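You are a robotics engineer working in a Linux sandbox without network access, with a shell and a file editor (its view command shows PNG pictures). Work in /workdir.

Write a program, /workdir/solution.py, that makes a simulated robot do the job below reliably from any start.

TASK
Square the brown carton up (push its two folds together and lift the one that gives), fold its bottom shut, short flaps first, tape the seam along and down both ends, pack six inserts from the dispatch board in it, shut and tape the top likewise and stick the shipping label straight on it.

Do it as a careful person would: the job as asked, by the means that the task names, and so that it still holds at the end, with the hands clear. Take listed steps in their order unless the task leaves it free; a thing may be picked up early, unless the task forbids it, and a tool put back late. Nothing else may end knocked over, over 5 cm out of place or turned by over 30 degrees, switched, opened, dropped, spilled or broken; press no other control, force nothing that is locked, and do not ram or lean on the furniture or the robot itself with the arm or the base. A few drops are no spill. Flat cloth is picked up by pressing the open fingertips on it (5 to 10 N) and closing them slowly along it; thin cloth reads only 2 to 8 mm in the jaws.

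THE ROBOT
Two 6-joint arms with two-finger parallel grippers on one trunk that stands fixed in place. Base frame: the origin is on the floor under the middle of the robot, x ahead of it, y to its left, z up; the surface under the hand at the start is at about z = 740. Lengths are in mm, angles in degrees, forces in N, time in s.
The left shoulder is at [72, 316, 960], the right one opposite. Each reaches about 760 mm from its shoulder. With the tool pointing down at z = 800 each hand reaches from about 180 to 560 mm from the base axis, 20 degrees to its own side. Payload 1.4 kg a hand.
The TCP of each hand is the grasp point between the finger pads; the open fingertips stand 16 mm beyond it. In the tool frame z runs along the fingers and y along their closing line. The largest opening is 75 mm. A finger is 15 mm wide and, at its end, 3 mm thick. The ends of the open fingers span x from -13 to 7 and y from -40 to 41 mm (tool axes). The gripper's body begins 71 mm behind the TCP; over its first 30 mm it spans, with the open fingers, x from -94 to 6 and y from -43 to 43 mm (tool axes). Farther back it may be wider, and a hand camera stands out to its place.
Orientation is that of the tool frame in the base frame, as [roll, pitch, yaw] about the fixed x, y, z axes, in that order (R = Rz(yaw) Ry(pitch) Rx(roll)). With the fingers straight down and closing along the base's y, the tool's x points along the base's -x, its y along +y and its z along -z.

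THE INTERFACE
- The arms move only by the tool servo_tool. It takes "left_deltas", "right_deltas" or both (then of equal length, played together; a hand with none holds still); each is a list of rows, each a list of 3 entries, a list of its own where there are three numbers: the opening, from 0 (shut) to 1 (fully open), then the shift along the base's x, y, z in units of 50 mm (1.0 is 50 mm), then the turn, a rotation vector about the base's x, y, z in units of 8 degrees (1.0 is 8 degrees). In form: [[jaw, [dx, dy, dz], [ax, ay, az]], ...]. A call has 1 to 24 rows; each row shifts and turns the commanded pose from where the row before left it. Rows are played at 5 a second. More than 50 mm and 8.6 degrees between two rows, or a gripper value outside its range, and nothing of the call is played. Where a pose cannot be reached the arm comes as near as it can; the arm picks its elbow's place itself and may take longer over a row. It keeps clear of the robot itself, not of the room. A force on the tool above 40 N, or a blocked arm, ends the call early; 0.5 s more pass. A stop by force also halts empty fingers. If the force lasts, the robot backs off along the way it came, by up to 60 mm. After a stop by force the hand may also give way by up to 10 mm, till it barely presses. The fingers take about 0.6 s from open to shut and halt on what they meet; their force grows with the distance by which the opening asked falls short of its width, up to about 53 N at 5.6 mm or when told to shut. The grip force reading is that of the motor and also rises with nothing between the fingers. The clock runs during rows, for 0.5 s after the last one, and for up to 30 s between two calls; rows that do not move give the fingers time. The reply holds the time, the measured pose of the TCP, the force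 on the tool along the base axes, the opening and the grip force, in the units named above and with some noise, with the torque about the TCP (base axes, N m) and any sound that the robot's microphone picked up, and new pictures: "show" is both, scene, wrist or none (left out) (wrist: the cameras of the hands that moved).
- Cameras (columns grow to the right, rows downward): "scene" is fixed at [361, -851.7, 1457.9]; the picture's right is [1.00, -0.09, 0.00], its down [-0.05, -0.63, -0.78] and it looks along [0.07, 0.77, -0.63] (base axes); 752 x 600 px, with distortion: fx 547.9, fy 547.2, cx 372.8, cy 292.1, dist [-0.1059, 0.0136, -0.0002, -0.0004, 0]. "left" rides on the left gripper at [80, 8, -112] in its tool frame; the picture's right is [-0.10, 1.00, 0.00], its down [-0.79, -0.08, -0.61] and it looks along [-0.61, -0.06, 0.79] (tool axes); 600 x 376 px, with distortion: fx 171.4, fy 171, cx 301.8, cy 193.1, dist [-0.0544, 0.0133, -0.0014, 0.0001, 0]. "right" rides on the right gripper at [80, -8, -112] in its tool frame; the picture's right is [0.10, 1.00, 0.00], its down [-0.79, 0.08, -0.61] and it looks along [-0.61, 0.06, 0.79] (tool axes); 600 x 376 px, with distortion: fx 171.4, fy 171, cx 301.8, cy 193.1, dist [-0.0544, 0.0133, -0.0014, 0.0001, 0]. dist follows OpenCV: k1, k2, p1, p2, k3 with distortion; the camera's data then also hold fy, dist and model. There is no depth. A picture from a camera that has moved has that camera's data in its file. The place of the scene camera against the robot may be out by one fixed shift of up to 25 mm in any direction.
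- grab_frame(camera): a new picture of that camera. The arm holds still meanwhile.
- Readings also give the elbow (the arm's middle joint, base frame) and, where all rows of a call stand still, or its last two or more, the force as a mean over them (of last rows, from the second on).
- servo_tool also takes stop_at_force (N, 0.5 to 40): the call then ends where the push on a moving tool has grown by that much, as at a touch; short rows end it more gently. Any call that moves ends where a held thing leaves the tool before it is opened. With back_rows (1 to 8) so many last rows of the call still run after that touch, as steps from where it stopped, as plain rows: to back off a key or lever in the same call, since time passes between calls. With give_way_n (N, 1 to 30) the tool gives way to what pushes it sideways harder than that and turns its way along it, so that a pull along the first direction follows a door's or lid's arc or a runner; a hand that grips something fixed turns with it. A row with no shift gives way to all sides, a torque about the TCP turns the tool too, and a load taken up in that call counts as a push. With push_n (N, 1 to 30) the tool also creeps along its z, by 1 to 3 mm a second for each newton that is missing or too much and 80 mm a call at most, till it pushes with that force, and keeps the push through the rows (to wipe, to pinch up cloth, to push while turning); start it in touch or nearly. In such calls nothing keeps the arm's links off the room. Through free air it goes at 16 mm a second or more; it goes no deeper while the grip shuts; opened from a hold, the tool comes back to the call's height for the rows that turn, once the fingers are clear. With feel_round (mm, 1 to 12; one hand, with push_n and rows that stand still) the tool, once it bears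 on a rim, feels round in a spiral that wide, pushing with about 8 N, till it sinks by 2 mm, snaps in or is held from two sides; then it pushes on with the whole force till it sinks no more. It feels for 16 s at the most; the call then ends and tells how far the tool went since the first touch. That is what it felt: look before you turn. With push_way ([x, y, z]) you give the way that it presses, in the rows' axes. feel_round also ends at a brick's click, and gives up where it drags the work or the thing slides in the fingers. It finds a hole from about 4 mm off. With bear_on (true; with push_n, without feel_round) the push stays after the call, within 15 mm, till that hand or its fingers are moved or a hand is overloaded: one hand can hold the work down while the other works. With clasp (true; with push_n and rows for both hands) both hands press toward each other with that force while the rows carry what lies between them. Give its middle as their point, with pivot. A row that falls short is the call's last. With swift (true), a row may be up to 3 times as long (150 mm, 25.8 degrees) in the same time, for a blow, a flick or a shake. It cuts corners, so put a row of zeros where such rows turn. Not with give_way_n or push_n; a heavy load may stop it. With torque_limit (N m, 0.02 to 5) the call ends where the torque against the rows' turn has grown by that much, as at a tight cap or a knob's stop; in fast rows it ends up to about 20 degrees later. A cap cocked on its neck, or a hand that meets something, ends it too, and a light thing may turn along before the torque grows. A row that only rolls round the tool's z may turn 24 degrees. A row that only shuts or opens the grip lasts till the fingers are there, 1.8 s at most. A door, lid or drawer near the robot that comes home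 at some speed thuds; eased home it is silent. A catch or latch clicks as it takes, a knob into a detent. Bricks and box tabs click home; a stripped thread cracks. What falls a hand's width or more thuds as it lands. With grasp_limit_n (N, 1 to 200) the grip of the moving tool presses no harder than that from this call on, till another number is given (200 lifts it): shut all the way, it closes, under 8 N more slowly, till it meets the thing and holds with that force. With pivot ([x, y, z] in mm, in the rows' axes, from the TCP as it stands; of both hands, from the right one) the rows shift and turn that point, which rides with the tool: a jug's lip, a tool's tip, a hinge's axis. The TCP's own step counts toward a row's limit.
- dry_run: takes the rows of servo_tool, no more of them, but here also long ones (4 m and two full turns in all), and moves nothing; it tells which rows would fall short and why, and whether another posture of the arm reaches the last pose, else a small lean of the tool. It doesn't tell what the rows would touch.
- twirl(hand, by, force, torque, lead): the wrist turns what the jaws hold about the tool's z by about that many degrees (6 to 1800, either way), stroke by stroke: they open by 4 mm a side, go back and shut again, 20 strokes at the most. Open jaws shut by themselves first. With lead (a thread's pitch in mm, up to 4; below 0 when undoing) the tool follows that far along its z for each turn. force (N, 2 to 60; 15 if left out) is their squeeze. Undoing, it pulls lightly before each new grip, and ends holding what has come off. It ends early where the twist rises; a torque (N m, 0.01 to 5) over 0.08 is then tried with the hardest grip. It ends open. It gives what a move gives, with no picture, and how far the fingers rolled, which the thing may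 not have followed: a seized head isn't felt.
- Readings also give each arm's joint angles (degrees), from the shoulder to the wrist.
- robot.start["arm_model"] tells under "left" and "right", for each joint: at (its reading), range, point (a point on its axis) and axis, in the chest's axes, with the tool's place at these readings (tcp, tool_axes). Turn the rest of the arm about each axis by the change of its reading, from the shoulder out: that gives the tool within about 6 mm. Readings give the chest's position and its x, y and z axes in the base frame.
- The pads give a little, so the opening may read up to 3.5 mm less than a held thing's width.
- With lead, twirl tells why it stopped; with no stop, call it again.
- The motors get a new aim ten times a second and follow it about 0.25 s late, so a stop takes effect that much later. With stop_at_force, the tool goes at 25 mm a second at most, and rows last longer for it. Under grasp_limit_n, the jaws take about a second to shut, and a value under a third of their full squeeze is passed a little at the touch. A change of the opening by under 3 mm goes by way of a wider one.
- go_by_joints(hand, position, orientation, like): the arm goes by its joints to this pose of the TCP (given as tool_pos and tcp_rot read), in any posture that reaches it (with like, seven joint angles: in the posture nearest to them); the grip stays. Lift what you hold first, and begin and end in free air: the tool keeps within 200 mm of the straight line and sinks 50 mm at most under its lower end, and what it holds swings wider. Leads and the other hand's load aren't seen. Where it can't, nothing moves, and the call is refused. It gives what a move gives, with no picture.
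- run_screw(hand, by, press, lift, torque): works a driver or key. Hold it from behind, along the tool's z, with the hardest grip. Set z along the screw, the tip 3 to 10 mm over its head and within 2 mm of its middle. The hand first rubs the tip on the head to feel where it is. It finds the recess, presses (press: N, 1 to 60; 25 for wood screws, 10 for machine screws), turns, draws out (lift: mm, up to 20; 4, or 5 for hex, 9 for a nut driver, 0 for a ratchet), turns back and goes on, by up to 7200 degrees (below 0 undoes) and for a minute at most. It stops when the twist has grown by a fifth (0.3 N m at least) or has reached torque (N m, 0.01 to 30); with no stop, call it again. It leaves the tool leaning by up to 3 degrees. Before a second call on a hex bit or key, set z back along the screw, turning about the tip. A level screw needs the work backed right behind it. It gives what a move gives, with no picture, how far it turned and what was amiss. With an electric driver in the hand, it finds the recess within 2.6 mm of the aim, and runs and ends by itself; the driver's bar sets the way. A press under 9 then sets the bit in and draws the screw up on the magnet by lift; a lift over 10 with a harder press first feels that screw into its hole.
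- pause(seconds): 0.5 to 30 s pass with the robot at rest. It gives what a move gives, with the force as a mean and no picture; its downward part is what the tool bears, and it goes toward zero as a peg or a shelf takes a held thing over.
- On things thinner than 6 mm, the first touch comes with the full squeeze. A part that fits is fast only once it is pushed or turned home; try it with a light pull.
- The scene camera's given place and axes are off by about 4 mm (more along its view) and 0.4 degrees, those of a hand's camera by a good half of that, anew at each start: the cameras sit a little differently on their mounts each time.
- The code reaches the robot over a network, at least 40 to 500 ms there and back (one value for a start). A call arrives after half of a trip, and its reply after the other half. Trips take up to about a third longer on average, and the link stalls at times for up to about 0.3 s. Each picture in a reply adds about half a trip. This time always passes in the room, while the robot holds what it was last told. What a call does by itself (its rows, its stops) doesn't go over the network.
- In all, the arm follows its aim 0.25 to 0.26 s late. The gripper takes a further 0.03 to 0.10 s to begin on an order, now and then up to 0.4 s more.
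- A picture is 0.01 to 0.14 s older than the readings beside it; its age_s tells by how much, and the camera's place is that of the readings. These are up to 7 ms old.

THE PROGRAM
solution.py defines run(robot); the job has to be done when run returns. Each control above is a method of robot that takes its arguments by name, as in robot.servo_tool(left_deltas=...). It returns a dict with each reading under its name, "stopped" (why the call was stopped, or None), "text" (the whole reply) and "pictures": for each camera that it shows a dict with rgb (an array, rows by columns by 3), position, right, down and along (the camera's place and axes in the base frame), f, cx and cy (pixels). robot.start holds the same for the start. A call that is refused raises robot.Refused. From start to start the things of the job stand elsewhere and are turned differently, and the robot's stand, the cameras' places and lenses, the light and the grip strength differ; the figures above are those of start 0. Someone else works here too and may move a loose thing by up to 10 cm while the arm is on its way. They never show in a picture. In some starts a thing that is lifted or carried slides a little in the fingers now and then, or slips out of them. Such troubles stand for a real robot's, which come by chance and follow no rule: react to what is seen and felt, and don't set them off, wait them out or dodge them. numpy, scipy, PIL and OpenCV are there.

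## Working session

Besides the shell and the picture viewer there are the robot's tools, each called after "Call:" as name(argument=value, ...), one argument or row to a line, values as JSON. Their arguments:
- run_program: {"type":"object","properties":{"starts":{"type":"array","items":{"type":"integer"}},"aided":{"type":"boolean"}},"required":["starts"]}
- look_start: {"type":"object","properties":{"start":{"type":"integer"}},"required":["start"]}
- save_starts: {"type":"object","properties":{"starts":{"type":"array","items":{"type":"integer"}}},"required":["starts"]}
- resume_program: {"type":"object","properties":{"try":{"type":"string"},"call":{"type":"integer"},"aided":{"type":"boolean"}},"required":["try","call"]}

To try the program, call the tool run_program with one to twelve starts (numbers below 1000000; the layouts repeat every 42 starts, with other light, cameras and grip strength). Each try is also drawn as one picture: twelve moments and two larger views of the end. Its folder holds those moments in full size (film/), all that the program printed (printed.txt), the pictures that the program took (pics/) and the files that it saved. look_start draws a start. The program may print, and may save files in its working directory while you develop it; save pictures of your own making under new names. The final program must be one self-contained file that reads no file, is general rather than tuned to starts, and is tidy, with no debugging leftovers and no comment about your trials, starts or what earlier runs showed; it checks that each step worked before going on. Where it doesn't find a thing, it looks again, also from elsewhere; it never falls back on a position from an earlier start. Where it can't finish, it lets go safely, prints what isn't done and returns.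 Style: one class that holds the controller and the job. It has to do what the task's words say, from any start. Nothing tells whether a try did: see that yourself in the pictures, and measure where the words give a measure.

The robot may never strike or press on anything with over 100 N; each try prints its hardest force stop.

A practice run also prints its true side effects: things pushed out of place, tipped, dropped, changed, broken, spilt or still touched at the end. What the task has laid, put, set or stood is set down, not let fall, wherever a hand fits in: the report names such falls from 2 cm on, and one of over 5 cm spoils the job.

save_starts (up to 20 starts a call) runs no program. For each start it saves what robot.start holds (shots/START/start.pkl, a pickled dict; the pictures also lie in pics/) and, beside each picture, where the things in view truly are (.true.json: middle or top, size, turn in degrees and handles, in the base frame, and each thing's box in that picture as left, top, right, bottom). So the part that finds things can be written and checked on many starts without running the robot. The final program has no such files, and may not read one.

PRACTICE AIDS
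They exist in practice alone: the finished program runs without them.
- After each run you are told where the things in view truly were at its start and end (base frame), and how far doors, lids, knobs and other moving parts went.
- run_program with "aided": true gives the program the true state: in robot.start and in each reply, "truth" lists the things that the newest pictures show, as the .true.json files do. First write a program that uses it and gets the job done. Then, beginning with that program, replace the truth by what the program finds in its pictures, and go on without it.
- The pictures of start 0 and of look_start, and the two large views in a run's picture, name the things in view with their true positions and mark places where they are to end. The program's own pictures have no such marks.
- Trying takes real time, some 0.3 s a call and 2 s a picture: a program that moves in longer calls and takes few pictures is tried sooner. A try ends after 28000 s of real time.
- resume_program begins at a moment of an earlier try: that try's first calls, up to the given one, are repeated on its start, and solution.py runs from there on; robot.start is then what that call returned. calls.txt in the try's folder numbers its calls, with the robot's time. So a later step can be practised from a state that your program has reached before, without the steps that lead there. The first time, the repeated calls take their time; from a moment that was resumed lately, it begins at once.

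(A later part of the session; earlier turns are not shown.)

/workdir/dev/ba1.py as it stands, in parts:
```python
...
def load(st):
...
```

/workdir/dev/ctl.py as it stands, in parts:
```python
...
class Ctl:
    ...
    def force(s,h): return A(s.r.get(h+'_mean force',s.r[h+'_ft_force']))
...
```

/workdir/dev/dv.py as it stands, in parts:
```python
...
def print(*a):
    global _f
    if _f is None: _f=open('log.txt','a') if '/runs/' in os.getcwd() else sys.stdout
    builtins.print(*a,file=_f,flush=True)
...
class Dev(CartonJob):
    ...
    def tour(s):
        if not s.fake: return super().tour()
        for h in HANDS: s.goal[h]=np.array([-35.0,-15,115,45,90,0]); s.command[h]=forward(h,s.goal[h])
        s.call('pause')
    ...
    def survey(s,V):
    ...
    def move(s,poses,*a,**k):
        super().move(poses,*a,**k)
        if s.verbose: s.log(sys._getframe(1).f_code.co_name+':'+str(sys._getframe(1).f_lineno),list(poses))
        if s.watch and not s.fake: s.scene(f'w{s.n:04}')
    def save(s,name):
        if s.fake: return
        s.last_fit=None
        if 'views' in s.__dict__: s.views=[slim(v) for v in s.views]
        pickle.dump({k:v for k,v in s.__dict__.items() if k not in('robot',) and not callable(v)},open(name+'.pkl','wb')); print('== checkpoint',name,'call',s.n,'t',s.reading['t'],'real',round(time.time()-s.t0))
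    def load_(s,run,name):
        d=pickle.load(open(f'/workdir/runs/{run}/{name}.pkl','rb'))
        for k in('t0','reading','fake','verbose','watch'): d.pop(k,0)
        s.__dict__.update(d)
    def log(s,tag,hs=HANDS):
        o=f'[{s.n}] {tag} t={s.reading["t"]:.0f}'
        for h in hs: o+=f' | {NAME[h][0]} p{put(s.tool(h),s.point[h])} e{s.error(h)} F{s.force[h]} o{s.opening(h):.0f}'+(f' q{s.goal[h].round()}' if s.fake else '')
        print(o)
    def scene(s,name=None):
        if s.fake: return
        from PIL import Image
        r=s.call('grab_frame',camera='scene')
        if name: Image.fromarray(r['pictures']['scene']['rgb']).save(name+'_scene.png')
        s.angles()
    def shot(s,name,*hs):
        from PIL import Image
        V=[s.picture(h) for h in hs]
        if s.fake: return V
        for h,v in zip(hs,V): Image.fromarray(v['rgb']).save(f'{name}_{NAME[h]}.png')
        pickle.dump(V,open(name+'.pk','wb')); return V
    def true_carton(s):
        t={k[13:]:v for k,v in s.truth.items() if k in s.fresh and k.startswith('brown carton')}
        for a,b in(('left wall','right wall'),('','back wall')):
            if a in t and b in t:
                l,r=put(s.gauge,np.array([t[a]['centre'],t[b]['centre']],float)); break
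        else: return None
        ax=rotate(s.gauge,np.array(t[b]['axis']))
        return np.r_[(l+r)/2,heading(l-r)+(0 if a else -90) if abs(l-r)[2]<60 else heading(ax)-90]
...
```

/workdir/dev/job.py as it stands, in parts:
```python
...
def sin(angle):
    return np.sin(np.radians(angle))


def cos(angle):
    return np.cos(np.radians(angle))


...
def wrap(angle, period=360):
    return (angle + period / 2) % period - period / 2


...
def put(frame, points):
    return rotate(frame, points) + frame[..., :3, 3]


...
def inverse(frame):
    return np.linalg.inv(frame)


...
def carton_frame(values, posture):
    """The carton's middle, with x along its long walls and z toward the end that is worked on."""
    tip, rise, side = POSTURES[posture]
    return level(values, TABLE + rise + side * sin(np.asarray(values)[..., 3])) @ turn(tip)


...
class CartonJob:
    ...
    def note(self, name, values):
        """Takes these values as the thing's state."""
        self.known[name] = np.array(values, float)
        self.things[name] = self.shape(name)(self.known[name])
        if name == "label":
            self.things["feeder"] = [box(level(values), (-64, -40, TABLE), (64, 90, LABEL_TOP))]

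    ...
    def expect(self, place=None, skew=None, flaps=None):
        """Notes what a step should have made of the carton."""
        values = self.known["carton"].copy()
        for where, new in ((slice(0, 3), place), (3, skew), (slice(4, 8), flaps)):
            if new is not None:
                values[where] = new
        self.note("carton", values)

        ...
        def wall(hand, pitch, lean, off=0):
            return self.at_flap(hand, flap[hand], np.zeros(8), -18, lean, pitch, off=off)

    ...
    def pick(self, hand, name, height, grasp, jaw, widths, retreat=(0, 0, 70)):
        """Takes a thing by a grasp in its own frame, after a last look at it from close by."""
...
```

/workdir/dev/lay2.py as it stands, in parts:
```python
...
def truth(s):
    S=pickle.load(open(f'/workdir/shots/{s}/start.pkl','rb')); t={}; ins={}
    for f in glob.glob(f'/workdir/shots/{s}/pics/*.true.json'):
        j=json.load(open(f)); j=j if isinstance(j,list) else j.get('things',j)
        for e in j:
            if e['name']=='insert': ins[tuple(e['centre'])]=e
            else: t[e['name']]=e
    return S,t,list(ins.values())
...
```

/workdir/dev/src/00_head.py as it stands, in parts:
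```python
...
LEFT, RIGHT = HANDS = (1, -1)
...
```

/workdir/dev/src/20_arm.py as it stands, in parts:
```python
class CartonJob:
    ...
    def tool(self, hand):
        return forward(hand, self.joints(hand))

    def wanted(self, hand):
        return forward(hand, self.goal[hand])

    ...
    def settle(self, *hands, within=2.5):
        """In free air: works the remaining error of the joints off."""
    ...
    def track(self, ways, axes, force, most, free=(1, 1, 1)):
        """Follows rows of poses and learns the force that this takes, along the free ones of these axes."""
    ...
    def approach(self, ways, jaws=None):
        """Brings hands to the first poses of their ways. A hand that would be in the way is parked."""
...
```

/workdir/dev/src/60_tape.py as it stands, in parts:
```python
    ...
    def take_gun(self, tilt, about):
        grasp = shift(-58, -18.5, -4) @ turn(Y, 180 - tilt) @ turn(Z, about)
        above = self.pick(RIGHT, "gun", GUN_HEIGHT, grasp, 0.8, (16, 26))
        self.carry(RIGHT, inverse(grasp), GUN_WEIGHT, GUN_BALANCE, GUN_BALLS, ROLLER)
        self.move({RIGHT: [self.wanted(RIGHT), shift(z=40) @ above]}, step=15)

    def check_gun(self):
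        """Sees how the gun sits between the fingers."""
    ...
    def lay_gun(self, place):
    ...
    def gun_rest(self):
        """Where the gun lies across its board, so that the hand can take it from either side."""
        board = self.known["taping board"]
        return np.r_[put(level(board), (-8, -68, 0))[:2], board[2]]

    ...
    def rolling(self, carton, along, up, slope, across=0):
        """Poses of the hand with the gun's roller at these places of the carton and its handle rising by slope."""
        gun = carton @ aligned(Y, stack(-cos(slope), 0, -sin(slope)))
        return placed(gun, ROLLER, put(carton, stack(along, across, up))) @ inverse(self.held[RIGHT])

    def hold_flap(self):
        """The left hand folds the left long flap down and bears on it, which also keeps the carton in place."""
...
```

```bash
cd /workdir; cat dev/src/60_tape.py dev/src/99_end.py dev/dv.py dev/all.py dev/fake dev/build dev/lg solution.py; cat /tmp/t.py
```

```text
    # ---------------------------------------------------------------- picking up and putting down

    def pick(self, hand, name, height, grasp, jaw, widths, retreat=(0, 0, 70)):
        """Takes a thing by a grasp in its own frame, after a last look at it from close by."""
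        for _ in range(4):
            before = self.known[name]
            tool = level(before, height) @ grasp
            above = pose(place=rotate(level(before), retreat)) @ tool
            self.approach({hand: np.array([above, tool])}, {hand: jaw})
            values = self.look(name, (15, 15, 6), (hand,), [self.picture(hand)])
            if np.linalg.norm(values[:2] - before[:2]) > 12 or self.jaw[hand] != jaw:
                continue
            tool = level(values, height) @ grasp
            self.move({hand: [blend(above, tool, 0.5), tool]}, step=12)
            self.settle(hand, within=2)
            self.grip(hand, 0)
            if widths[0] < self.opening(hand) < widths[1]:
                del self.things[name]
                return above
            self.grip(hand, jaw)
            self.move({hand: above})
        raise RuntimeError(f"the {name} cannot be taken")

    def carry(self, hand, frame, weight, centre, balls, point):
        """Notes what the hand holds: its frame in the tool's, and its weight, balls and working point."""
        self.held[hand], self.point[hand] = frame, put(frame, point)
        self.load[hand] = weight, put(frame, centre), np.column_stack([put(frame, balls[:, :3]), balls[:, 3]])

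    def release(self, hand, jaw):
        self.load[hand], self.point[hand] = None, TIP
        self.move({hand: self.wanted(hand)})
        self.grip(hand, jaw)

    def take_gun(self, tilt, about):
        grasp = shift(-58, -18.5, -4) @ turn(Y, 180 - tilt) @ turn(Z, about)
        above = self.pick(RIGHT, "gun", GUN_HEIGHT, grasp, 0.8, (16, 26))
        self.carry(RIGHT, inverse(grasp), GUN_WEIGHT, GUN_BALANCE, GUN_BALLS, ROLLER)
        self.move({RIGHT: [self.wanted(RIGHT), shift(z=40) @ above]}, step=15)

    def check_gun(self):
        """Sees how the gun sits between the fingers."""
        view = self.picture(RIGHT)
        grip = view["pose"] @ inverse(self.mount[RIGHT])

        def slipped(values):
            return shift(values[..., 0], values[..., 1], values[..., 2]) @ turn(values[..., 3:]) @ self.held[RIGHT]

        values, found = self.fit(lambda v: gun_parts(grip @ slipped(v))[:3], [view], np.zeros(6), (12, 1.5, 8, 2, 10, 1))
        print("   in hand", values, round(found, 2), put(slipped(values), ROLLER) - self.point[RIGHT])  # DEBUG
        if self.opening(RIGHT) < 12:
            raise RuntimeError("the tape gun has left the hand")
        self.carry(RIGHT, slipped(values), GUN_WEIGHT, GUN_BALANCE, GUN_BALLS, ROLLER)

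    def lay_gun(self, place):
        tool = level(place, GUN_HEIGHT) @ inverse(self.held[RIGHT])
        self.approach({RIGHT: np.array([shift(z=70) @ tool, tool])})
        self.move({RIGHT: shift(z=15) @ tool}, step=12)
        self.settle(RIGHT)
        self.move({RIGHT: tool}, step=5)
        self.release(RIGHT, 0.8)
        self.move({RIGHT: shift(z=75) @ tool})
        self.note("gun", place)

    def gun_rest(self):
        """Where the gun lies across its board, so that the hand can take it from either side."""
        board = self.known["taping board"]
        return np.r_[put(level(board), (-8, -68, 0))[:2], board[2]]

    # ---------------------------------------------------------------- taping

    def rolling(self, carton, along, up, slope, across=0):
        """Poses of the hand with the gun's roller at these places of the carton and its handle rising by slope."""
        gun = carton @ aligned(Y, stack(-cos(slope), 0, -sin(slope)))
        return placed(gun, ROLLER, put(carton, stack(along, across, up))) @ inverse(self.held[RIGHT])

    def hold_flap(self):
        """The left hand folds the left long flap down and bears on it, which also keeps the carton in place."""
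        values = np.tile(self.known["carton"], (4, 1))
        values[:, 6] = np.interp(range(4), (1, 3), (values[0, 6], 90))
        carton, flap = carton_frame(values[0], self.posture), carton_parts(values, self.posture)[6][0]

        def way(along, slope, about):
            tool = carton @ turn(Z, about) @ aligned(stack(0, cos(slope), -sin(slope)), Z)
            return placed(tool, HEEL, put(flap, stack(-along, 2, -6)) + np.outer((45, 0, 0, 0), Z))

        poses = way(*self.choose("hold the flap", lambda *o: self.rating(LEFT, way(*o), 0, ignore=("carton",)),
                                 (10, 35, -15, 60), (50, 54), (0, -12, 12, -25, 25)))
        self.travel(LEFT, poses[0], jaw=0)
        self.settle(LEFT)
        self.move({LEFT: poses[1:]}, {LEFT: np.outer((0, -7, -13), Z)}, step=8)
        self.expect(flaps=values[-1, 4:8])


def run(robot):
    CartonJob(robot).run()
"""development wrapper: logging, checkpoints, truth"""
import os; os.environ["OMP_NUM_THREADS"]=os.environ["OPENBLAS_NUM_THREADS"]="1"
import re,sys,time,pickle,builtins,traceback
import job
from job import *
np.set_printoptions(precision=1,suppress=True,linewidth=170)
_f=None
def print(*a):
    global _f
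    if _f is None: _f=open('log.txt','a') if '/runs/' in os.getcwd() else sys.stdout
    builtins.print(*a,file=_f,flush=True)
job.print=print
def slim(v): return {k:x for k,x in v.items() if k!='edges'}
class Fake:
    Refused=KeyError
    def __init__(s,n=0): s.start=pickle.load(open(f'/workdir/shots/{n}/start.pkl','rb')); s.job=None; s.rows=0; s.layout=pickle.load(open('/workdir/dev/layouts.pk','rb'))[n]
    def __getattr__(s,name):
        def f(**k):
            r=dict(s.start); j=s.job
            if name=='grab_frame': return {k:r[k] for k in('pictures','text','stopped')}
            s.rows+=max([len(v) for n,v in k.items() if n.endswith('deltas')]+[0]); r['t']=s.rows/5
            for h in HANDS:
                M=forward(h,j.goal[h]-j.offset[h]); r[NAME[h]+'_tool_pos']=M[:3,3]; r[NAME[h]+'_tcp_rot']=Rotation.from_matrix(M[:3,:3]).as_euler('xyz',degrees=True); r[NAME[h]+'_opening']=75*j.jaw[h]
            return r
        return f
class Dev(CartonJob):
    def __init__(s,robot):
        s.n=0; s.truth={}; s.t0=time.time(); s.fake=isinstance(robot,Fake); s.fresh=set(); s.inserts_true=[]; s.gauge=np.eye(4); s.verbose=s.watch=False
        if s.fake: robot.job=s
        super().__init__(robot); s.heed(robot.start)
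    def joints(s,h,read=None):
        return s.goal[h] if s.fake and h in s.goal else super().joints(h,read)
    def heed(s,r):
        if r.get('truth'):
            s.fresh={t['name'] for t in r['truth']}
            for t in r['truth']:
                if t['name']!='insert': s.truth[t['name']]=t
            s.inserts_true=[t for t in r['truth'] if t['name']=='insert']
    def call(s,name,**k):
        r=super().call(name,**k); s.n+=1; s.heed(r)
        x=[l for l in r['text'].split('\n') if l and not l.startswith(('t:','left_','right_','chest','left joints','right joints','truth'))]
        if x and not s.fake and name!='grab_frame': print(f'  [{s.n}] !',str(x)[:300])
        return r
    def picture(s,h):
        v=super().picture(h); v['truth']=s.reading.get('truth'); v['n']=s.n; return v
    def tour(s):
        if not s.fake: return super().tour()
        for h in HANDS: s.goal[h]=np.array([-35.0,-15,115,45,90,0]); s.command[h]=forward(h,s.goal[h])
        s.call('pause')
    def calibrate(s,V):
        if not s.fake: super().calibrate(V); print('offsets',s.offset)
    def survey(s,V):
        if s.fake:
            o=s.robot.layout
            for k in('leaflet','taping board','gun','label','dispatch board'): s.note(k,o[k])
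            s.note('table edge',o['table']); s.note('carton',np.r_[o['carton'],2.2,np.zeros(8)])
            for k,v in zip(INSERTS,o['inserts']): s.note(k,v)
            return
        super().survey(V)
        T={}; I={}
        for v in V:
            for t in v['truth'] or []:
                T[t['name']]=t
        ks=[(a,b) for a,b in(('dispatch board','dispatch board'),('taping board','taping board'),('shipping label','label'),('blue tape gun','gun')) if a in T]
        if len(ks)>2:
            A=np.array([T[a]['centre'][:2] for a,b in ks]); B=np.array([s.known[b][:2] for a,b in ks]); a,b=A-A.mean(0),B-B.mean(0)
            s.gauge=placed(turn(Z,np.degrees(np.arctan2((a[:,0]*b[:,1]-a[:,1]*b[:,0]).sum(),(a*b).sum()))),np.r_[A.mean(0),0],np.r_[B.mean(0),0])
            print('gauge',s.gauge[:2,3],round(heading(s.gauge[:3,0]),2),'residual',(B-put(s.gauge,np.c_[A,0*A[:,0]])[:,:2]).ravel())
    def fit(s,shape,views,guess,spread,hiding=()):
        if s.fake: return np.array(guess,float),0.6
        s.last_fit=(views,guess,spread); return super().fit(shape,views,guess,spread,hiding)
    def look(s,name,spread,*a,**k):
        g=s.known[name].copy()
        try: return super().look(name,spread,*a,**k)
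        finally:
            if not s.fake:
                if name=='carton': s.angles()
                pickle.dump(dict(name=name,guess=g,spread=spread,posture=s.posture,views=[slim(v) for v in s.last_fit[0]],got=s.known[name],gauge=s.gauge,things=s.things),open(f'look{s.n:04}.pk','wb')); s.last_fit=None
    def move(s,poses,*a,**k):
        super().move(poses,*a,**k)
        if s.verbose: s.log(sys._getframe(1).f_code.co_name+':'+str(sys._getframe(1).f_lineno),list(poses))
        if s.watch and not s.fake: s.scene(f'w{s.n:04}')
    def save(s,name):
        if s.fake: return
        s.last_fit=None
        if 'views' in s.__dict__: s.views=[slim(v) for v in s.views]
        pickle.dump({k:v for k,v in s.__dict__.items() if k not in('robot',) and not callable(v)},open(name+'.pkl','wb')); print('== checkpoint',name,'call',s.n,'t',s.reading['t'],'real',round(time.time()-s.t0))
    def load_(s,run,name):
        d=pickle.load(open(f'/workdir/runs/{run}/{name}.pkl','rb'))
        for k in('t0','reading','fake','verbose','watch'): d.pop(k,0)
        s.__dict__.update(d)
    def log(s,tag,hs=HANDS):
        o=f'[{s.n}] {tag} t={s.reading["t"]:.0f}'
        for h in hs: o+=f' | {NAME[h][0]} p{put(s.tool(h),s.point[h])} e{s.error(h)} F{s.force[h]} o{s.opening(h):.0f}'+(f' q{s.goal[h].round()}' if s.fake else '')
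        print(o)
    def scene(s,name=None):
        if s.fake: return
        from PIL import Image
        r=s.call('grab_frame',camera='scene')
        if name: Image.fromarray(r['pictures']['scene']['rgb']).save(name+'_scene.png')
        s.angles()
    def shot(s,name,*hs):
        from PIL import Image
        V=[s.picture(h) for h in hs]
        if s.fake: return V
        for h,v in zip(hs,V): Image.fromarray(v['rgb']).save(f'{name}_{NAME[h]}.png')
        pickle.dump(V,open(name+'.pk','wb')); return V
    def true_carton(s):
        t={k[13:]:v for k,v in s.truth.items() if k in s.fresh and k.startswith('brown carton')}
        for a,b in(('left wall','right wall'),('','back wall')):
            if a in t and b in t:
                l,r=put(s.gauge,np.array([t[a]['centre'],t[b]['centre']],float)); break
        else: return None
        ax=rotate(s.gauge,np.array(t[b]['axis']))
        return np.r_[(l+r)/2,heading(l-r)+(0 if a else -90) if abs(l-r)[2]<60 else heading(ax)-90]
    def angles(s):
        o=' '.join(f"{k[13:].replace(' bottom flap','B').replace(' top flap','T').replace(' wall','W').replace('front','f').replace('back','b').replace('left','l').replace('right','r')}={v['now']:.0f}" for k,v in sorted(s.truth.items()) if 'now' in v and k in s.fresh and abs(v['now'])>1.5)
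        c=s.truth.get('brown carton')
        print('      true',s.true_carton(),o,'tilt',c and 'brown carton' in s.fresh and c['tilt'])
def guarded(f):
    def run(robot):
        c=Dev(robot)
        try: f(c)
        except Exception:
            print(traceback.format_exc()[-700:]); c.log('died'); c.scene('died'); c.save('died')
    return run
"""runs solution.py's steps on the fake robot in all layouts; prints the worst ratings"""
import os; os.environ["OMP_NUM_THREADS"]=os.environ["OPENBLAS_NUM_THREADS"]="1"
import sys,io; sys.path.insert(0,'/workdir'); sys.path.insert(0,'/workdir/dev')
import dv; from dv import *
from multiprocessing import Pool
steps=sys.argv[1]; thr=float(sys.argv[2]); ns=list(map(int,sys.argv[3:])) or range(42)
def one(n):
    dv._f=io.StringIO(); c=Dev(Fake(n)); c.tour(); c.survey(None); err=''
    try: exec(steps,globals(),{'c':c})
    except Exception as e: err=' !! '+str(e)+' @'+'>'.join(f'{f.name}:{f.lineno}' for f in traceback.extract_tb(e.__traceback__)[2:5])
    L=[re.sub(' +',' ',l.replace('choose','')) for l in dv._f.getvalue().split('\n') if l.startswith('   choose') and float(l.split()[-1])<thr or os.environ.get('SHOW','@') in l]
    return f'{n}: '+'; '.join(dict.fromkeys(L))+err if L or err else ''
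seen={}
with Pool(2) as p:
    for r in p.imap(one,ns):
        k=r.split(":",1)[-1]; seen[k]=seen.get(k,0)+1
        if r and seen[k]<3: builtins.print(r,flush=True)
builtins.print({k[:40]:v for k,v in seen.items() if v>2})
cd /workdir; bash dev/build; timeout 300 python3 -c "
import solution as S
S.run(S.Fake(${1:-0}))"
cat /workdir/dev/src/*.py > /workdir/dev/job.py
cd /workdir/runs; n=$(ls -d */ | tail -1 | cut -c1-3); for d in ${2:-$n}_start${3:-*}; do echo "# $d"; tail -3 $d/printed.txt | cut -c1-200; sed 's/  */ /g; s/\[ /[/g; s/ \]/]/g; s/\. / /g; s/\.\]/]/g; s/ F\[[^]]*\]//g' $d/log.txt | grep -Ev '^ *(File|self\.|~|\^|super|raise|return)' | awk -v J=${J:-1} '{ if (J && $1=="true") printf " =%s", substr($0,6); else printf "\n%s", $0 }' | grep -E "${G:-.}" | cut -c1-${1:-200}; done
import sys; sys.path.insert(0,'/workdir/dev')
from dv import *
@guarded
def run(c):
    if c.fake: c.tour(); c.survey(0); c.square_up(); c.tumble("on flaps",c.free_place(410,-40,90),np.zeros(8))
    else: c.load_('040_start21','stood'); c.expect(flaps=[0]*4)
    if not c.fake:
        for h in HANDS:
            print('read-cmd',twist(c.command[h],c.read_pose(h))); M=shift(z=10)@c.read_pose(h)
            c.call('go_by_joints',hand=NAME[h],position=M[:3,3].tolist(),orientation=Rotation.from_matrix(M[:3,:3]).as_euler('xyz',degrees=True).tolist()); c.command[h]=M
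            print(c.reading['t'],'read-cmd',twist(c.command[h],c.read_pose(h))); c.grip(h,0); print('read-cmd',twist(c.command[h],c.read_pose(h)))
            c.goal[h]=c.joints(h); c.move({h:shift(z=10)@c.wanted(h)}); c.log('up',[h]); c.move({h:shift(z=-20)@c.wanted(h)}); c.log('down',[h])
    c.fold_short_flaps(160); c.log('short'); c.scene('c'); c.look_at_carton(flaps=[5,40,5,40]); c.save('short')
    c.verbose=c.watch=not c.fake
    c.drag(c.free_place(435,-52,155)); c.scene('d'); c.look_at_carton(flaps=[5,10,5,10]); c.save('turned')
    c.crease_long_flaps(); c.scene('e'); c.look_at_carton(flaps=[30,10,30,10]); c.save('creased')
import sys,io; sys.path.insert(0,'/workdir/dev')
import dv; from dv import *
P=builtins.print
c=Dev(Fake(0)); c.tour(); c.survey(0); P(c.known['taping board'],c.gun_rest()); c.posture='on flaps'; c.note('carton',np.r_[435,-52,155,90,50,90,50,90,0,0,0,0])
c.take_gun(25,0); c.lay_gun(c.gun_rest()); c.take_gun(10,180)
S=np.array([(-160,15,92),(-136,45,92),(-125,90,82),(-60,65,72),(0,65,62),(112,65,45),(150,80,42),(136,40,38),(155,15,38)],float)
for post in('on flaps','upright'):
  for psi in (135,145,155,165):
    P(post,psi)
    for x in (470,440,410,380):
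        o=''
        for y in (40,0,-40,-80,-120):
            w=c.rolling(carton_frame(np.array([x,y,psi,90.]),post),*S.T); q=solve(RIGHT,w); sl=c.slack(RIGHT,q); i=sl.argmin()
            o+=f' {sl.min():4.0f}@{i}j{np.minimum(q-LOW,HIGH-q)[i].argmin()+1} r{c.room(RIGHT,q,0.3,0,("carton","table edge")).min():3.0f}'
        P('  ',x,o)
```

```bash
cd /workdir; python3 - <<'E'
import re
p='dev/dv.py'; s=open(p).read()
s=s.replace("    def heed(s,r):","""    def pick(s,hand,name,height,grasp,jaw,widths,*a,**k):
        s.width={hand:np.mean(widths)}; return super().pick(hand,name,height,grasp,jaw,widths,*a,**k)
    def opening(s,h):
        o=super().opening(h)
        return max(o,getattr(s,'width',{}).get(h,0)) if s.fake else o
    def heed(s,r):""",1)
open(p,'w').write(s)
E
bash dev/build; python3 /tmp/t.py; cat dev/ctl.py | grep -n -A14 "def trueroller"; ls runs | tail -30
```

```text
[ 435.2 -422.3  -86. ] [ 366.8 -419.1  -86. ]
   look gun [ 434.4 -353.2    6. ] 0.6
   look gun [ 366.8 -419.1  -86. ] 0.6
on flaps 135
   470    40@8j5 r 90   41@8j5 r 92   41@8j5 r 92   38@0j5 r 92   33@0j5 r 92
   440    37@8j5 r 74   37@8j5 r 74   37@8j5 r 74   38@8j5 r 74   32@0j5 r 74
   410    33@8j5 r 63   33@8j5 r 63   33@8j5 r 63   33@8j5 r 63   32@0j5 r 63
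   380    29@8j5 r 61   29@8j5 r 61   29@8j5 r 61   28@8j5 r 61   27@8j5 r 61
on flaps 145
   470    43@0j5 r 83   39@0j5 r 85   34@0j5 r 85   30@0j5 r 85   25@0j5 r 85
   440    44@0j5 r 69   39@0j5 r 69   34@0j5 r 69   30@0j5 r 69   25@0j5 r 69
   410    40@8j5 r 61   40@0j5 r 61   34@0j5 r 61   29@0j5 r 61   24@0j5 r 61
   380    36@8j5 r 61   35@8j5 r 61   34@8j5 r 61   29@0j5 r 61   24@0j5 r 61
on flaps 155
   470    20@0j3 r 61   24@0j3 r 65   26@0j3 r 69   22@0j5 r 73   17@8j3 r 76
   440    35@0j5 r 68   31@0j5 r 68   26@0j5 r 68   22@0j5 r 68   17@8j3 r 68
   410    36@0j5 r 61   31@0j5 r 61   27@0j5 r 61   22@0j5 r 61   18@0j5 r 61
   380    37@0j5 r 58   32@0j5 r 58   27@0j5 r 58   22@0j5 r 58   17@0j5 r 58
on flaps 165
   470   -16@0j3 r 57  -14@0j3 r 58  -14@0j3 r 59  -15@0j3 r 60  -17@0j3 r 61
   440    -3@0j3 r 60   10@0j3 r 69   12@0j3 r 71    8@0j3 r 70   -9@0j3 r 58
   410    28@0j5 r 62   24@0j5 r 62   19@8j3 r 62   14@8j3 r 62   11@8j3 r 58
   380    29@0j5 r 49   24@0j5 r 49   20@0j5 r 49   15@8j3 r 49   12@0j5 r 49
upright 135
   470    40@8j5 r 35   41@8j5 r 43   37@8j4 r 43   32@8j4 r 43   29@8j4 r 43
   440    37@8j5 r 22   37@8j5 r 22   37@8j5 r 22   33@8j4 r 22   29@8j4 r 22
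   410    33@8j5 r -6   33@8j5 r -6   33@8j5 r -6   32@4j3 r -6   28@4j3 r -6
   380    29@8j5 r-23   29@8j5 r-23   29@8j5 r-23   28@8j5 r-23   25@4j3 r-23
upright 145
   470    38@8j4 r 24   33@8j4 r 24   29@8j4 r 24   25@8j4 r 24   19@8j3 r 24
   440    38@8j4 r 14   33@8j4 r 14   29@8j4 r 14   26@8j4 r 14   19@7j3 r 14
   410    39@8j4 r-16   34@8j4 r-16   30@8j4 r-16   27@7j3 r-16   19@7j3 r-16
   380    36@8j5 r-23   35@8j5 r-23   31@4j3 r-23   27@4j3 r-23   19@7j3 r-23
upright 155
   470    29@8j4 r 17   26@8j4 r 17   22@8j3 r 17   13@8j3 r 17    5@8j3 r 17
   440    30@8j4 r 13   26@8j4 r 13   22@8j3 r 13   13@8j3 r 13    4@8j3 r 13
   410    30@8j4 r-17   27@8j4 r-17   22@7j3 r-17   13@8j3 r-17    5@8j3 r-17
   380    31@8j4 r-23   28@8j4 r-23   23@7j3 r-23   15@7j3 r-23    7@8j3 r-23
upright 165
   470     5@0j3 r  2   14@0j3 r  6    8@8j3 r 10   -0@8j3 r 14   -7@8j3 r 16
   440    23@8j4 r 16   16@8j3 r 16    7@8j3 r 16   -1@8j3 r 16   -7@8j3 r 16
   410    24@8j4 r-11   16@8j3 r-11    7@8j3 r-11   -0@8j3 r-11   -7@8j3 r-11
   380    25@8j4 r-23   17@8j3 r-23    9@8j3 r-23    1@8j3 r-23   -5@8j3 r-23
204:def trueroller(C,g):
205-    c=ap(inv(C),g['centre']); v=ap(inv(C),g['handles'][0])-c
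206-    a=np.arctan2(v[2],v[0])+np.arctan2(18.5,93)
207-    lean=v[1]/93
208-    return c+A([-141*np.cos(a)+50*np.sin(a),-141*lean,-141*np.sin(a)-50*np.cos(a)]),np.degrees(a)
022_start0
023_start0
024_start0
025_start0
026_start0
027_start0
028_start0
029_start0
030_start0
031_start0
032_start0
032_start1
032_start2
032_start3
032_start4
032_start5
033_start0
033_start13
033_start19
033_start2
033_start38
033_start6
034_start0
035_start0
036_start0
037_start21
038_start21
039_start21
040_start21
041_start21
```

```bash
cd /workdir; ls runs/031_start0 runs/030_start0 | head -60; sed -n 150,260p dev/ctl.py
```

```text
runs/030_start0:
a102_scene.pk
a102_scene.png
a92_scene.pk
a92_scene.png
b_left.pk
b_left.png
b_scene.pk
b_scene.png
c_left.pk
c_left.png
c_scene.pk
c_scene.png
calls.txt
corner.pkl
d_left.pk
d_left.png
d_scene.pk
d_scene.png
e_left.pk
e_left.png
e_scene.pk
e_scene.png
f_left.pk
f_left.png
f_scene.pk
f_scene.png
film
film.png
log.txt
pics
printed.txt
solution.py

runs/031_start0:
c_scene.pk
c_scene.png
calls.txt
d_scene.pk
d_scene.png
e_scene.pk
e_scene.png
f_left.pk
f_left.png
f_scene.pk
f_scene.png
film
film.png
log.txt
pics
printed.txt
solution.py
    def __init__(s,run=None,name=None):
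        import pickle
        s.start=pickle.load(open('/workdir/shots/0/start.pkl','rb'))
    def __getattr__(s,n):
        return lambda **k: dict(s.start)
EDGE=A([-13,0,16.])
def track(c,plan,ts,F0={},gain=0.7,cap=9,step=14,tag='',watch=None,pt=TIP,**k):
    """plan(h,t)->(pose, 3x3 axes of the force frame); the force needed is learnt on the way"""
    hs=k.pop('hands',H); F={h:A(F0.get(h,[0,0,0]),float) for h in hs}
    for t in ts:
        want={h:plan(h,t) for h in hs}
        ok=c.go(**{h:bias(h,M,[(pt,B@F[h])]) for h,(M,B) in want.items()},step=step,**k)
        o=f'{tag} {t}'
        for h,(M,B) in want.items():
            e=ap(M,pt)-ap(c.pose(h),pt)
            if isinstance(c.robot,Fake): e*=0
            J=jac(h,ik(h,M)[0],pt); C=J@np.diag(1/KP)@J.T*1000
            F[h]+=gain*B.T@np.linalg.solve(C+np.eye(3),e)
            F[h]*=min(1,cap/max(1e-6,np.linalg.norm(F[h])))
            o+=f' | {h[0]} err{B.T@e} F{F[h]} read{B.T@c.force(h)}'
        print(o)
        if watch: watch(t)
        if not ok: break
    return F
ROLLER=A([141,-50,0.])
def gun(p,d,th):
    d=unit(d); t=np.radians(th); gx=-np.cos(t)*d-np.sin(t)*Z
    R=frame(np.cross(Z,d),x=gx); return T(R,A(p,float)-R@ROLLER)
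def grasp(g,rev,x=-58): return T(rot(Y,-g)@DOWN@rot(Z,180*rev),[x,-18.5,-4])
def carton(c):
    """frame of the standing carton from the truth: x along the seam"""
    c.snap('scene'); t=c.truth
    l,r=A(t['brown carton left wall']['centre']),A(t['brown carton right wall']['centre'])
    return T(frame(Z,x=l-r),[*((l+r)/2)[:2],0])
def settle(c,h,M,loads=[],n=2,**k):
    off=np.eye(4)
    B=bias(h,M,loads) if loads else M
    c.go(**{h:B},hold=1,**k)
    for i in range(n):
        P=c.pose(h); d,a=gap(P,M)
        if (d<2.5 and a<1.2) or isinstance(c.robot,Fake): break
        q=ik(h,c.cmd[h])[0]+ik(h,M)[0]-ik(h,P)[0]
        c.go(**{h:fk(h,q)},hold=1)
def carton(c):
    if isinstance(c.robot,Fake): return T(rot(Z,156),[437,-55,0])
    c.snap('scene'); t=c.truth['brown carton inside']
    a=t['yaw']%180; a+=180*(a<60)
    return T(rot(Z,a),[*t['top'][:2],0])
def guntruth(c):
    t=c.truth['blue tape gun']; return t['centre'],t['handles'][0],t['yaw'],t['tilt']
def gunpose(g):
    """true gun frame from the truth record (roll about the handle from the tilt, sign unknown: left out)"""
    c=A(g['centre']); v=A(g['handles'][0])-c
    return c,v
def trueroller(C,g):
    c=ap(inv(C),g['centre']); v=ap(inv(C),g['handles'][0])-c
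    a=np.arctan2(v[2],v[0])+np.arctan2(18.5,93)
    lean=v[1]/93
    return c+A([-141*np.cos(a)+50*np.sin(a),-141*lean,-141*np.sin(a)-50*np.cos(a)]),np.degrees(a)
```

```bash
cd /workdir; cat runs/030_start0/solution.py; cut -c1-220 runs/030_start0/log.txt | head -50; cat runs/031_start0/solution.py;  cut -c1-220 runs/031_start0/log.txt | head -40
```

```text
import sys; sys.path.insert(0,'/workdir/dev')
from ctl import *
def run(robot):
    c=Ctl(robot); fake=isinstance(robot,Fake); c.jaw['right']=0; c.jaw['left']=0
    C=T(rot(Z,155),[438,-52,0]); K=T(p=[0,-18.5,0]); V=K@T(rot(X,3))@inv(K)@grasp(10,1)@T(rot(Z,5)); d=C[:3,0]
    RP=ap(inv(V),ROLLER); W=[(ap(inv(V),[20,0,0]),Z*4)]
    if fake: c.cmd['right']=gun(ap(C,[60,0,1050]),d,40)@V; c.cmd['left']=tip(side('left',20,40),[400,250,1000])
    def hold(s,z,y=35,e=56,w=3): return C@tip(rot(Z,w)@frame([0,np.cos(np.radians(e)),-np.sin(np.radians(e))],x=Z),[s,y,z],EDGE)
    off=np.zeros(3)
    def mv(s,z,al,F=(0,0),free=(0,1,0),g=.7,look=True,**k):
        M=gun(ap(C,A([s,0,z])+off),d,al)@V
        c.go(right=bias('right',M,W+[(RP,d*F[0]+Z*F[1])]),step=20,turn=6,hold=1,**k); r=c.r
        if fake: return print(s,z,al,ik('right',M)[0],round(margin('right',M)))
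        if not look: return
        C2=carton(c); t=c.truth; g_=t['blue tape gun']; p,a=trueroller(C2,g_)
        print((s,z,al),'true',p,round(a),'off',off,'F',C[:3,:3].T@A(r['right_ft_force']),r['stopped'] or '',[l[:60] for l in r['text'].split('\n') if 'heard' in l or 'reach' in l],g_['tilt'],ap(inv(C),C2[:3,3])[:2])
        off[:]+=np.clip(g*A(free)*(A([s,-1,z])-p),-8,8)
    mv(-60,1000,70,look=False); mv(-165,980,92,look=False)
    c.via(left=[hold(20,970,-55,48)]); c.go(left=bias('left',hold(20,929,-55,48),[(TIP,-Z*12)]),step=15,hold=2); c.log('held',['left'])
    off[:]=[5,-12,5]
    mv(-150,880,92,free=(0,1,1))
    for al in (92,102,112):
        mv(-134.5,880,al,(5,0),(0,1,1)); mv(-134.5,905,al,(5,1),(0,1,1)); c.keep(f'a{al}','scene')
        if 'rip' in c.r['text'].replace('grip',''): break
    mv(-134.5,925,92,(4,1),(0,1,1))
    mv(-140,960,88,look=False); off[2]=0; mv(-110,958,80,look=False)
    mv(-108,941,78,(0,-6)); mv(-80,941,75,(1,-6))
    c.keep('b','scene','left')
    for s,al in ((-15,70),(20,62),(55,55),(90,50),(112,46)): mv(s,941,al,(1,-6))
    c.keep('c','scene','left'); c.off=off; c.save('corner')
    mv(148,950,45,look=False); mv(148,915,45,look=False); mv(134.5,910,45,(-5,0),(0,1,1)); mv(134.5,885,45,(-5,-1),(0,1,1))
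    c.keep('d','scene','left')
    mv(134.5,910,35,(-5,0),(0,1,1)); mv(134.5,885,27,(-5,0),(0,1,1))
    c.keep('e','scene','left')
    mv(160,890,40,(0,0),(0,0,0)); mv(190,950,50,(0,0),(0,0,0)); mv(190,1000,60,(0,0),(0,0,0)); c.keep('f','scene','left')
[5] held t=414.6 | l p[441.6  19.  943.2] e[  1.5 -10.3  55.6] a8.2 F[ 3.3  1.6 12.6] o0.0  
(-150, 880, 92) true [-159.6   -0.4  898. ] 91 off [  5. -12.   5.] F [-6.9 -3.6 -2.4]  [] 88 [0.6 5.8]
(-134.5, 880, 92) true [-136.5   -2.8  898.4] 92 off [  5.  -12.5  -3. ] F [-11.5  -3.4  -1.9]  ['heard: rip'] 88 [1.1 7.1]
(-134.5, 905, 92) true [-136.2   -1.   905.2] 91 off [  5.  -11.2 -11. ] F [-5.   0.6 -7. ]  [] 88 [1.1 7.1]
(-134.5, 880, 102) true [-136.6   -4.2  901.7] 98 off [  5.  -11.2 -11.1] F [ 2.2  1.9 -6. ]  ['heard: rip'] 88 [1.1 7.1]
(-134.5, 905, 102) true [-134.3   -5.8  922.7] 99 off [  5.   -9.  -19.1] F [ 1.7  1.7 -7.1]  ['heard: rip'] 89 [2.  7.6]
(-134.5, 925, 92) true [-134.1   -4.9  930.3] 91 off [  5.   -5.6 -27.1] F [-8.7 -2.9 -1.1]  [] 90 [2.  7.6]
(-108, 941, 78) true [-99.7  16.1 941.9] 81 off [ 5.  -2.8  0. ] F [-4.7 -1.6  1.4]  ['heard: rip'] 87 [2.  7.6]
(-80, 941, 75) true [-60.    5.9 942. ] 79 off [  5.  -10.8   0. ] F [-4.7 -2.3  1.4]  ['heard: rip'] 87 [2.  7.6]
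(-15, 941, 70) true [  3.4  -2.2 941.5] 73 off [  5.  -15.6   0. ] F [-2.8 -2.6  0.7]  ['heard: rip'] 87 [2.  7.6]
(20, 941, 62) true [ 36.7  -5.5 941.4] 64 off [  5.  -14.8   0. ] F [-2.4 -1.9  1.7]  [] 87 [2.  7.6]
(55, 941, 55) true [ 69.3  -4.7 940.3] 56 off [  5.  -11.7   0. ] F [-1.3 -3.3  0.7]  ['heard: snap'] 87 [2.  7.6]
(90, 941, 50) true [101.1  -4.9 940.2] 50 off [ 5. -9.  0.] F [-0.4 -1.8 -1. ]  [] 87 [2.  7.6]
(112, 941, 46) true [124.5  -3.4 939. ] 46 off [ 5.  -6.3  0. ] F [-1.2 -0.  -1.4]  [] 88 [2.  7.6]
== checkpoint corner call 39 t 446.0 real 112
(134.5, 910, 45) true [ 92.9   6.2 970.4] 35 off [ 5.  -4.7  0. ] F [ 1.3 -1.8 -1.7]  [] 94 [2.  7.6]
(134.5, 885, 45) true [ 87.2   7.2 942.3] 34 off [ 5.  -9.7 -8. ] F [ 0.7  1.2 -1.3]  [] 94 [2.  7.6]
(134.5, 910, 35) true [ 89.9  -0.3 960.5] 25 off [  5.  -15.4 -16. ] F [-0.5 -0.5 -0.7]  [] 95 [2.  7.6]
(134.5, 885, 27) true [ 91.4  -1.1 939.8] 16 off [  5.  -15.9 -24. ] F [-1.5  0.3 -0.6]  [] 96 [2.  7.6]
(160, 890, 40) true [141.7 -23.  911.6] 34 off [  5.  -15.8 -32. ] F [-0.3  1.6 -5.4]  [] 97 [2.  7.6]
(190, 950, 50) true [173.6 -26.5 956.5] 44 off [  5.  -15.8 -32. ] F [ 0.2 -0.5 -6.9]  [] 95 [2.  7.6]
(190, 1000, 60) true [ 177.6  -28.8 1004. ] 53 off [  5.  -15.8 -32. ] F [ 0.7  0.3 -6.5]  [] 94 [2.  7.6]
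import sys; sys.path.insert(0,'/workdir/dev')
from ctl import *
def run(robot):
    c=Ctl(robot); fake=isinstance(robot,Fake); c.load('030_start0','corner')
    C=T(rot(Z,155),[433,-58,0]); K=T(p=[0,-18.5,0]); V=K@T(rot(X,3))@inv(K)@grasp(10,1)@T(rot(Z,5)); d=C[:3,0]
    RP=ap(inv(V),ROLLER); W=[(ap(inv(V),[20,0,0]),Z*4)]
    def hold(s,z,y=35,e=56,w=3): return C@tip(rot(Z,w)@frame([0,np.cos(np.radians(e)),-np.sin(np.radians(e))],x=Z),[s,y,z],EDGE)
    off=np.zeros(3)
    def mv(s,z,al,F=(0,0),free=(0,1,0),g=.7,look=True,**k):
        M=gun(ap(C,A([s,0,z])+off),d,al)@V
        c.go(right=bias('right',M,W+[(RP,d*F[0]+Z*F[1])]),step=20,turn=6,hold=1,**k); r=c.r
        if fake: return print(s,z,al,ik('right',M)[0],round(margin('right',M)))
        if not look: return
        C2=carton(c); t=c.truth; g_=t['blue tape gun']; p,a=trueroller(C2,g_)
        print((s,z,al),'true',p,round(a),'off',off,'F',C[:3,:3].T@A(r['right_ft_force']),r['stopped'] or '',[l[:60] for l in r['text'].split('\n') if 'heard' in l or 'reach' in l],g_['tilt'],ap(inv(C),C2[:3,3])[:2])
        off[:]+=np.clip(g*A(free)*(A([s,-1,z])-p),-8,8)
    off[:]=[0,-10,0]
    mv(100,941,50,(0,-8)); mv(75,941,50,(0,-10)); mv(100,941,50,(1,-10)); mv(115,941,50,(1,-10)); c.keep('c','scene')
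    mv(120,960,48,look=False); mv(160,955,45,look=False); mv(160,905,45,free=(1,1,1)); mv(155,900,45,free=(1,1,1))
    mv(134.5,900,45,(-5,0),(0,1,1)); mv(134.5,890,45,(-7,-1),(0,1,1)); mv(134.5,875,45,(-7,-1),(0,1,1))
    c.keep('d','scene')
    mv(134.5,900,35,(-7,0),(0,1,1)); mv(134.5,880,27,(-7,0),(0,1,1)); mv(134.5,900,17,(-7,0),(0,1,1))
    c.keep('e','scene')
    mv(160,890,40,(0,0),(0,0,0)); mv(190,950,50,(0,0),(0,0,0)); mv(190,1000,60,(0,0),(0,0,0)); c.keep('f','scene','left')
(100, 941, 50) true [ 97.7  10.9 940.1] 48 off [  0. -10.   0.] F [ 0.9 -1.4 -2.6]  ['heard: rip'] 88 [0. 0.]
(75, 941, 50) true [ 75.7  11.5 939.7] 48 off [  0. -18.   0.] F [2.4 0.5 0.6]  ['heard: rip'] 88 [0. 0.]
(100, 941, 50) true [ 92.9   2.2 940.9] 47 off [  0. -26.   0.] F [-0.8  2.5 -0.8]  ['heard: rip'] 87 [0. 0.]
(115, 941, 50) true [106.7  -0.8 940.1] 47 off [  0.  -28.3   0. ] F [-1.   1.9 -0.9]  ['heard: rip'] 87 [0. 0.]
(160, 905, 45) true [147.4 -34.6 958. ] 41 off [  0.  -28.4   0. ] F [-0.6 -0.4 -1.9]  [] 97 [0. 0.]
(155, 900, 45) true [148.2 -27.1 944.6] 40 off [  8.  -20.4  -8. ] F [-1.1 -0.3 -2.3]  [] 96 [0. 0.]
(134.5, 900, 45) true [101.3   3.9 941.7] 34 off [ 12.7 -12.4 -16. ] F [ 2.1 -3.5 -4.2]  [] 94 [-1.3  0.5]
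(134.5, 890, 45) true [ 83.7  13.9 941.2] 31 off [ 12.7 -15.9 -24. ] F [1.1 1.  0. ]  [] 94 [-1.3  0.5]
(134.5, 875, 45) true [ 75.4   8.3 940.9] 28 off [ 12.7 -23.9 -32. ] F [0.7 0.8 3.2]  ['heard: rip'] 96 [-1.3  0.5]
(134.5, 900, 35) true [ 79.    6.3 941.1] 20 off [ 12.7 -30.4 -40. ] F [-2.4  0.5 -1.4]  [] 94 [-1.3  0.5]
(134.5, 880, 27) true [ 81.9   2.6 940.6] 9 off [ 12.7 -35.5 -48. ] F [ 1.  -0.9  1.8]  ['heard: rip'] 96 [-1.3  0.5]
(134.5, 900, 17) true [ 88.6  -3.7 941.4] 3 off [ 12.7 -38.  -56. ] F [-3.3  1.9  1.2]  ['right hand out of reach, approached as far as the arm can: r'] 94 [-1.3  0.5]
(160, 890, 40) true [161.4 -36.9 878.4] 37 off [ 12.7 -36.  -64. ] F [ 0.3 -0.7 -4.2]  [] 96 [-1.3  0.5]
(190, 950, 50) true [191.  -35.9 924.5] 46 off [ 12.7 -36.  -64. ] F [ 1.  -0.3 -6.6]  ['heard: snap'] 94 [-1.3  0.5]
(190, 1000, 60) true [192.4 -38.8 971.1] 56 off [ 12.7 -36.  -64. ] F [ 1.3 -0.5 -7.3]  [] 93 [-1.3  0.5]
```

View /workdir/runs/031_start0/e_scene.png

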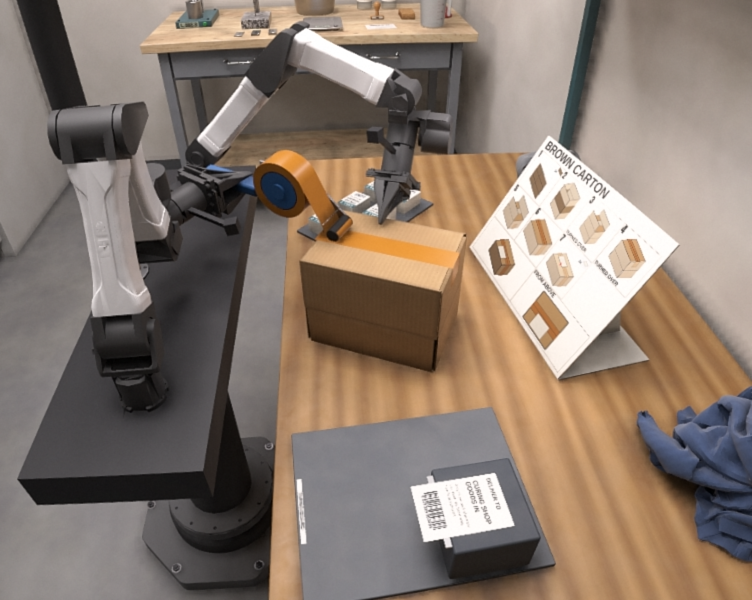

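```bash
cd /workdir; cat >> dev/src/60_tape.py <<'E'

    def roll(self, carton, press, *places):
        """Sets the roller down and rolls it along these places, pressing with this force in the carton's axes."""
        poses = self.rolling(carton, *places)
        self.move({RIGHT: poses[0]}, step=8, rest=False)
        self.track({RIGHT: poses}, {RIGHT: np.broadcast_to(carton, poses.shape)}, press, 7, free=press == 0)
        self.move({RIGHT: poses[-1]}, rest=False)

    def hover(self, carton, *places):
        """Leads the roller through the air."""
        self.move({RIGHT: self.rolling(carton, *np.array(places, float).T)}, step=15)
        self.settle(RIGHT)

    def tack(self, carton):
        """Folds the right long flap down with the roller and fixes both flaps with a short piece of tape."""
        angles = np.linspace(min(self.known["carton"][4], 70), 90, 4)
        across = 87 - 75 * sin(angles) + 14 * cos(angles)
        up = 51 + 75 * cos(angles) + 14 * sin(angles)
        self.approach({RIGHT: self.rolling(carton, -45, up[:1] + 35, 70, across[:1])})
        self.hover(carton, (-45, up[0] + 8, 70, across[0]))
        self.move({RIGHT: self.rolling(carton, -45, up, 70, across)}, {RIGHT: np.outer((0, -1, -3, -5), Z)}, step=8, rest=False)
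        poses = self.rolling(carton, np.linspace(-45, 30, 5), ON_TOP, 70, np.array([10, 6, 4, 4, 4]))
        self.track({RIGHT: poses}, {RIGHT: np.broadcast_to(carton, poses.shape)}, -10 * Z, 7, free=(1, 1, 0))
        self.hover(carton, (30, ON_TOP, 70), (60, ON_TOP + 85, 70))
        self.expect(flaps=np.full(4, 90))

    def strip(self, carton):
        """Lays one strip up the far wall, along the seam and down the near wall."""
        self.hover(carton, (-60, 130, 75), (-160, 90, 88), (-160, 12, 92), (-ON_WALL - 10, 12, 92))
        self.roll(carton, 6.5 * X, -ON_WALL, np.array([12, 12, 28, 44]), 92)
        self.hover(carton, (-ON_WALL - 10, 55, 90), (-130, ON_TOP + 12, 82), (-110, ON_TOP + 8, 76))
        self.roll(carton, -9 * Z, np.r_[-110, np.linspace(-110, 110, 9)], ON_TOP, np.r_[76, np.linspace(76, 46, 9)])
        self.hover(carton, (125, ON_TOP + 10, 44), (ON_WALL + 10, ON_TOP, 42), (ON_WALL + 10, 40, 38))
        self.roll(carton, -6.5 * X, ON_WALL, np.array([40, 40, 26, 12]), 38)
        self.hover(carton, (ON_WALL + 25, 20, 42), (ON_WALL + 40, 110, 50))
E
sed -i 's/^FLAP, FLAP_NOTCH = .*/ON_TOP, ON_WALL = 65.3, 136.3  # the roller'"'"'s middle from the carton'"'"'s, as it rolls on these\n&/' dev/src/00_head.py
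python3 - <<'E'
p='/workdir/dev/dv.py'; s=open(p).read()
s=s.replace("        if s.watch and not s.fake: s.scene(f'w{s.n:04}')","""        if s.watch and not s.fake: s.scene(f'w{s.n:04}')
    def true_roller(s):
        g=s.truth.get('blue tape gun')
        if not s.load[RIGHT] or not g or 'blue tape gun' not in s.fresh or s.load[RIGHT][0]<1: return ''
        k=s.known['carton']; t=s.true_carton(); C=carton_frame(k,s.posture); read=put(inverse(C),put(s.tool(RIGHT),s.point[RIGHT])); want=put(inverse(C),put(s.wanted(RIGHT),s.point[RIGHT]))
        if t is not None: C=carton_frame(np.r_[t[:2],k[2]+wrap(t[3]-k[2],180),90],s.posture)
        C=inverse(C)@s.gauge; c=put(C,g['centre']); v=put(C,g['handles'][0])-c; a=np.arctan2(v[2],v[0])+np.arctan2(18.5,93)
        p=c+[-141*np.cos(a)+50*np.sin(a),-141*v[1]/93,-141*np.sin(a)-50*np.cos(a)]
        return f'want{want.round()} read{read.round()} true{p.round()} a{np.degrees(a):.0f} F{(s.force[RIGHT]@carton_frame(k,s.posture)[:3,:3]).round()} o{s.opening(RIGHT):.0f}'""",1)
s=s.replace("""        print('      true',s.true_carton(),o,""","""        if s.true_roller(): return print(f'[{s.n}]',s.true_roller(),s.true_carton(),' '.join(x for x in o.split() if x[:2] in('fT','bT','fB','bB') and float(x.split('=')[1])>20))
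        print('      true',s.true_carton(),o,""",1)
open(p,'w').write(s)
E
cat > solution.py <<'E'
import sys; sys.path.insert(0,'/workdir/dev')
from dv import *
@guarded
def run(c):
    if c.fake: c.tour(); c.survey(0); c.posture='on flaps'; c.note('carton',np.r_[452,-40,156,90,50,90,50,90,0,0,0,0])
    else: c.load_('041_start21','creased')
    c.take_gun(25,0); c.check_gun(); c.scene('a'); c.lay_gun(c.gun_rest()); c.scene('b'); c.take_gun(10,180); c.check_gun(); c.shot('g',RIGHT); c.scene('c'); c.save('gun')
    c.hold_flap(); c.log('held'); c.scene('d'); c.save('held')
    c.watch=True; C=carton_frame(c.known['carton'],c.posture)
    c.tack(C); c.save('tacked'); c.strip(C); c.save('taped'); c.shot('t',LEFT)
E
bash dev/fake 21
```

```text
   look gun [ 456.4 -389.3    1. ] 0.6
   in hand [0. 0. 0. 0. 0. 0.] 0.6 [0. 0. 0.]
   look gun [ 383.4 -449.   -91. ] 0.6
   in hand [0. 0. 0. 0. 0. 0.] 0.6 [0. 0. 0.]
   choose hold the flap [60. 50. 12.] 1.0
[24] held t=34 | l p[415.9  22.6 936.4] e[0. 0. 0.] F[  0.   0. -13.] o0 q[19. 31. 87. 56. 50. 99.] | r p[ 330.9 -589.1  887. ] e[0. 0. 0.] F[0. 0. 0.] o21 q[ -3.  13. 116.  51. 100. -92.]
```

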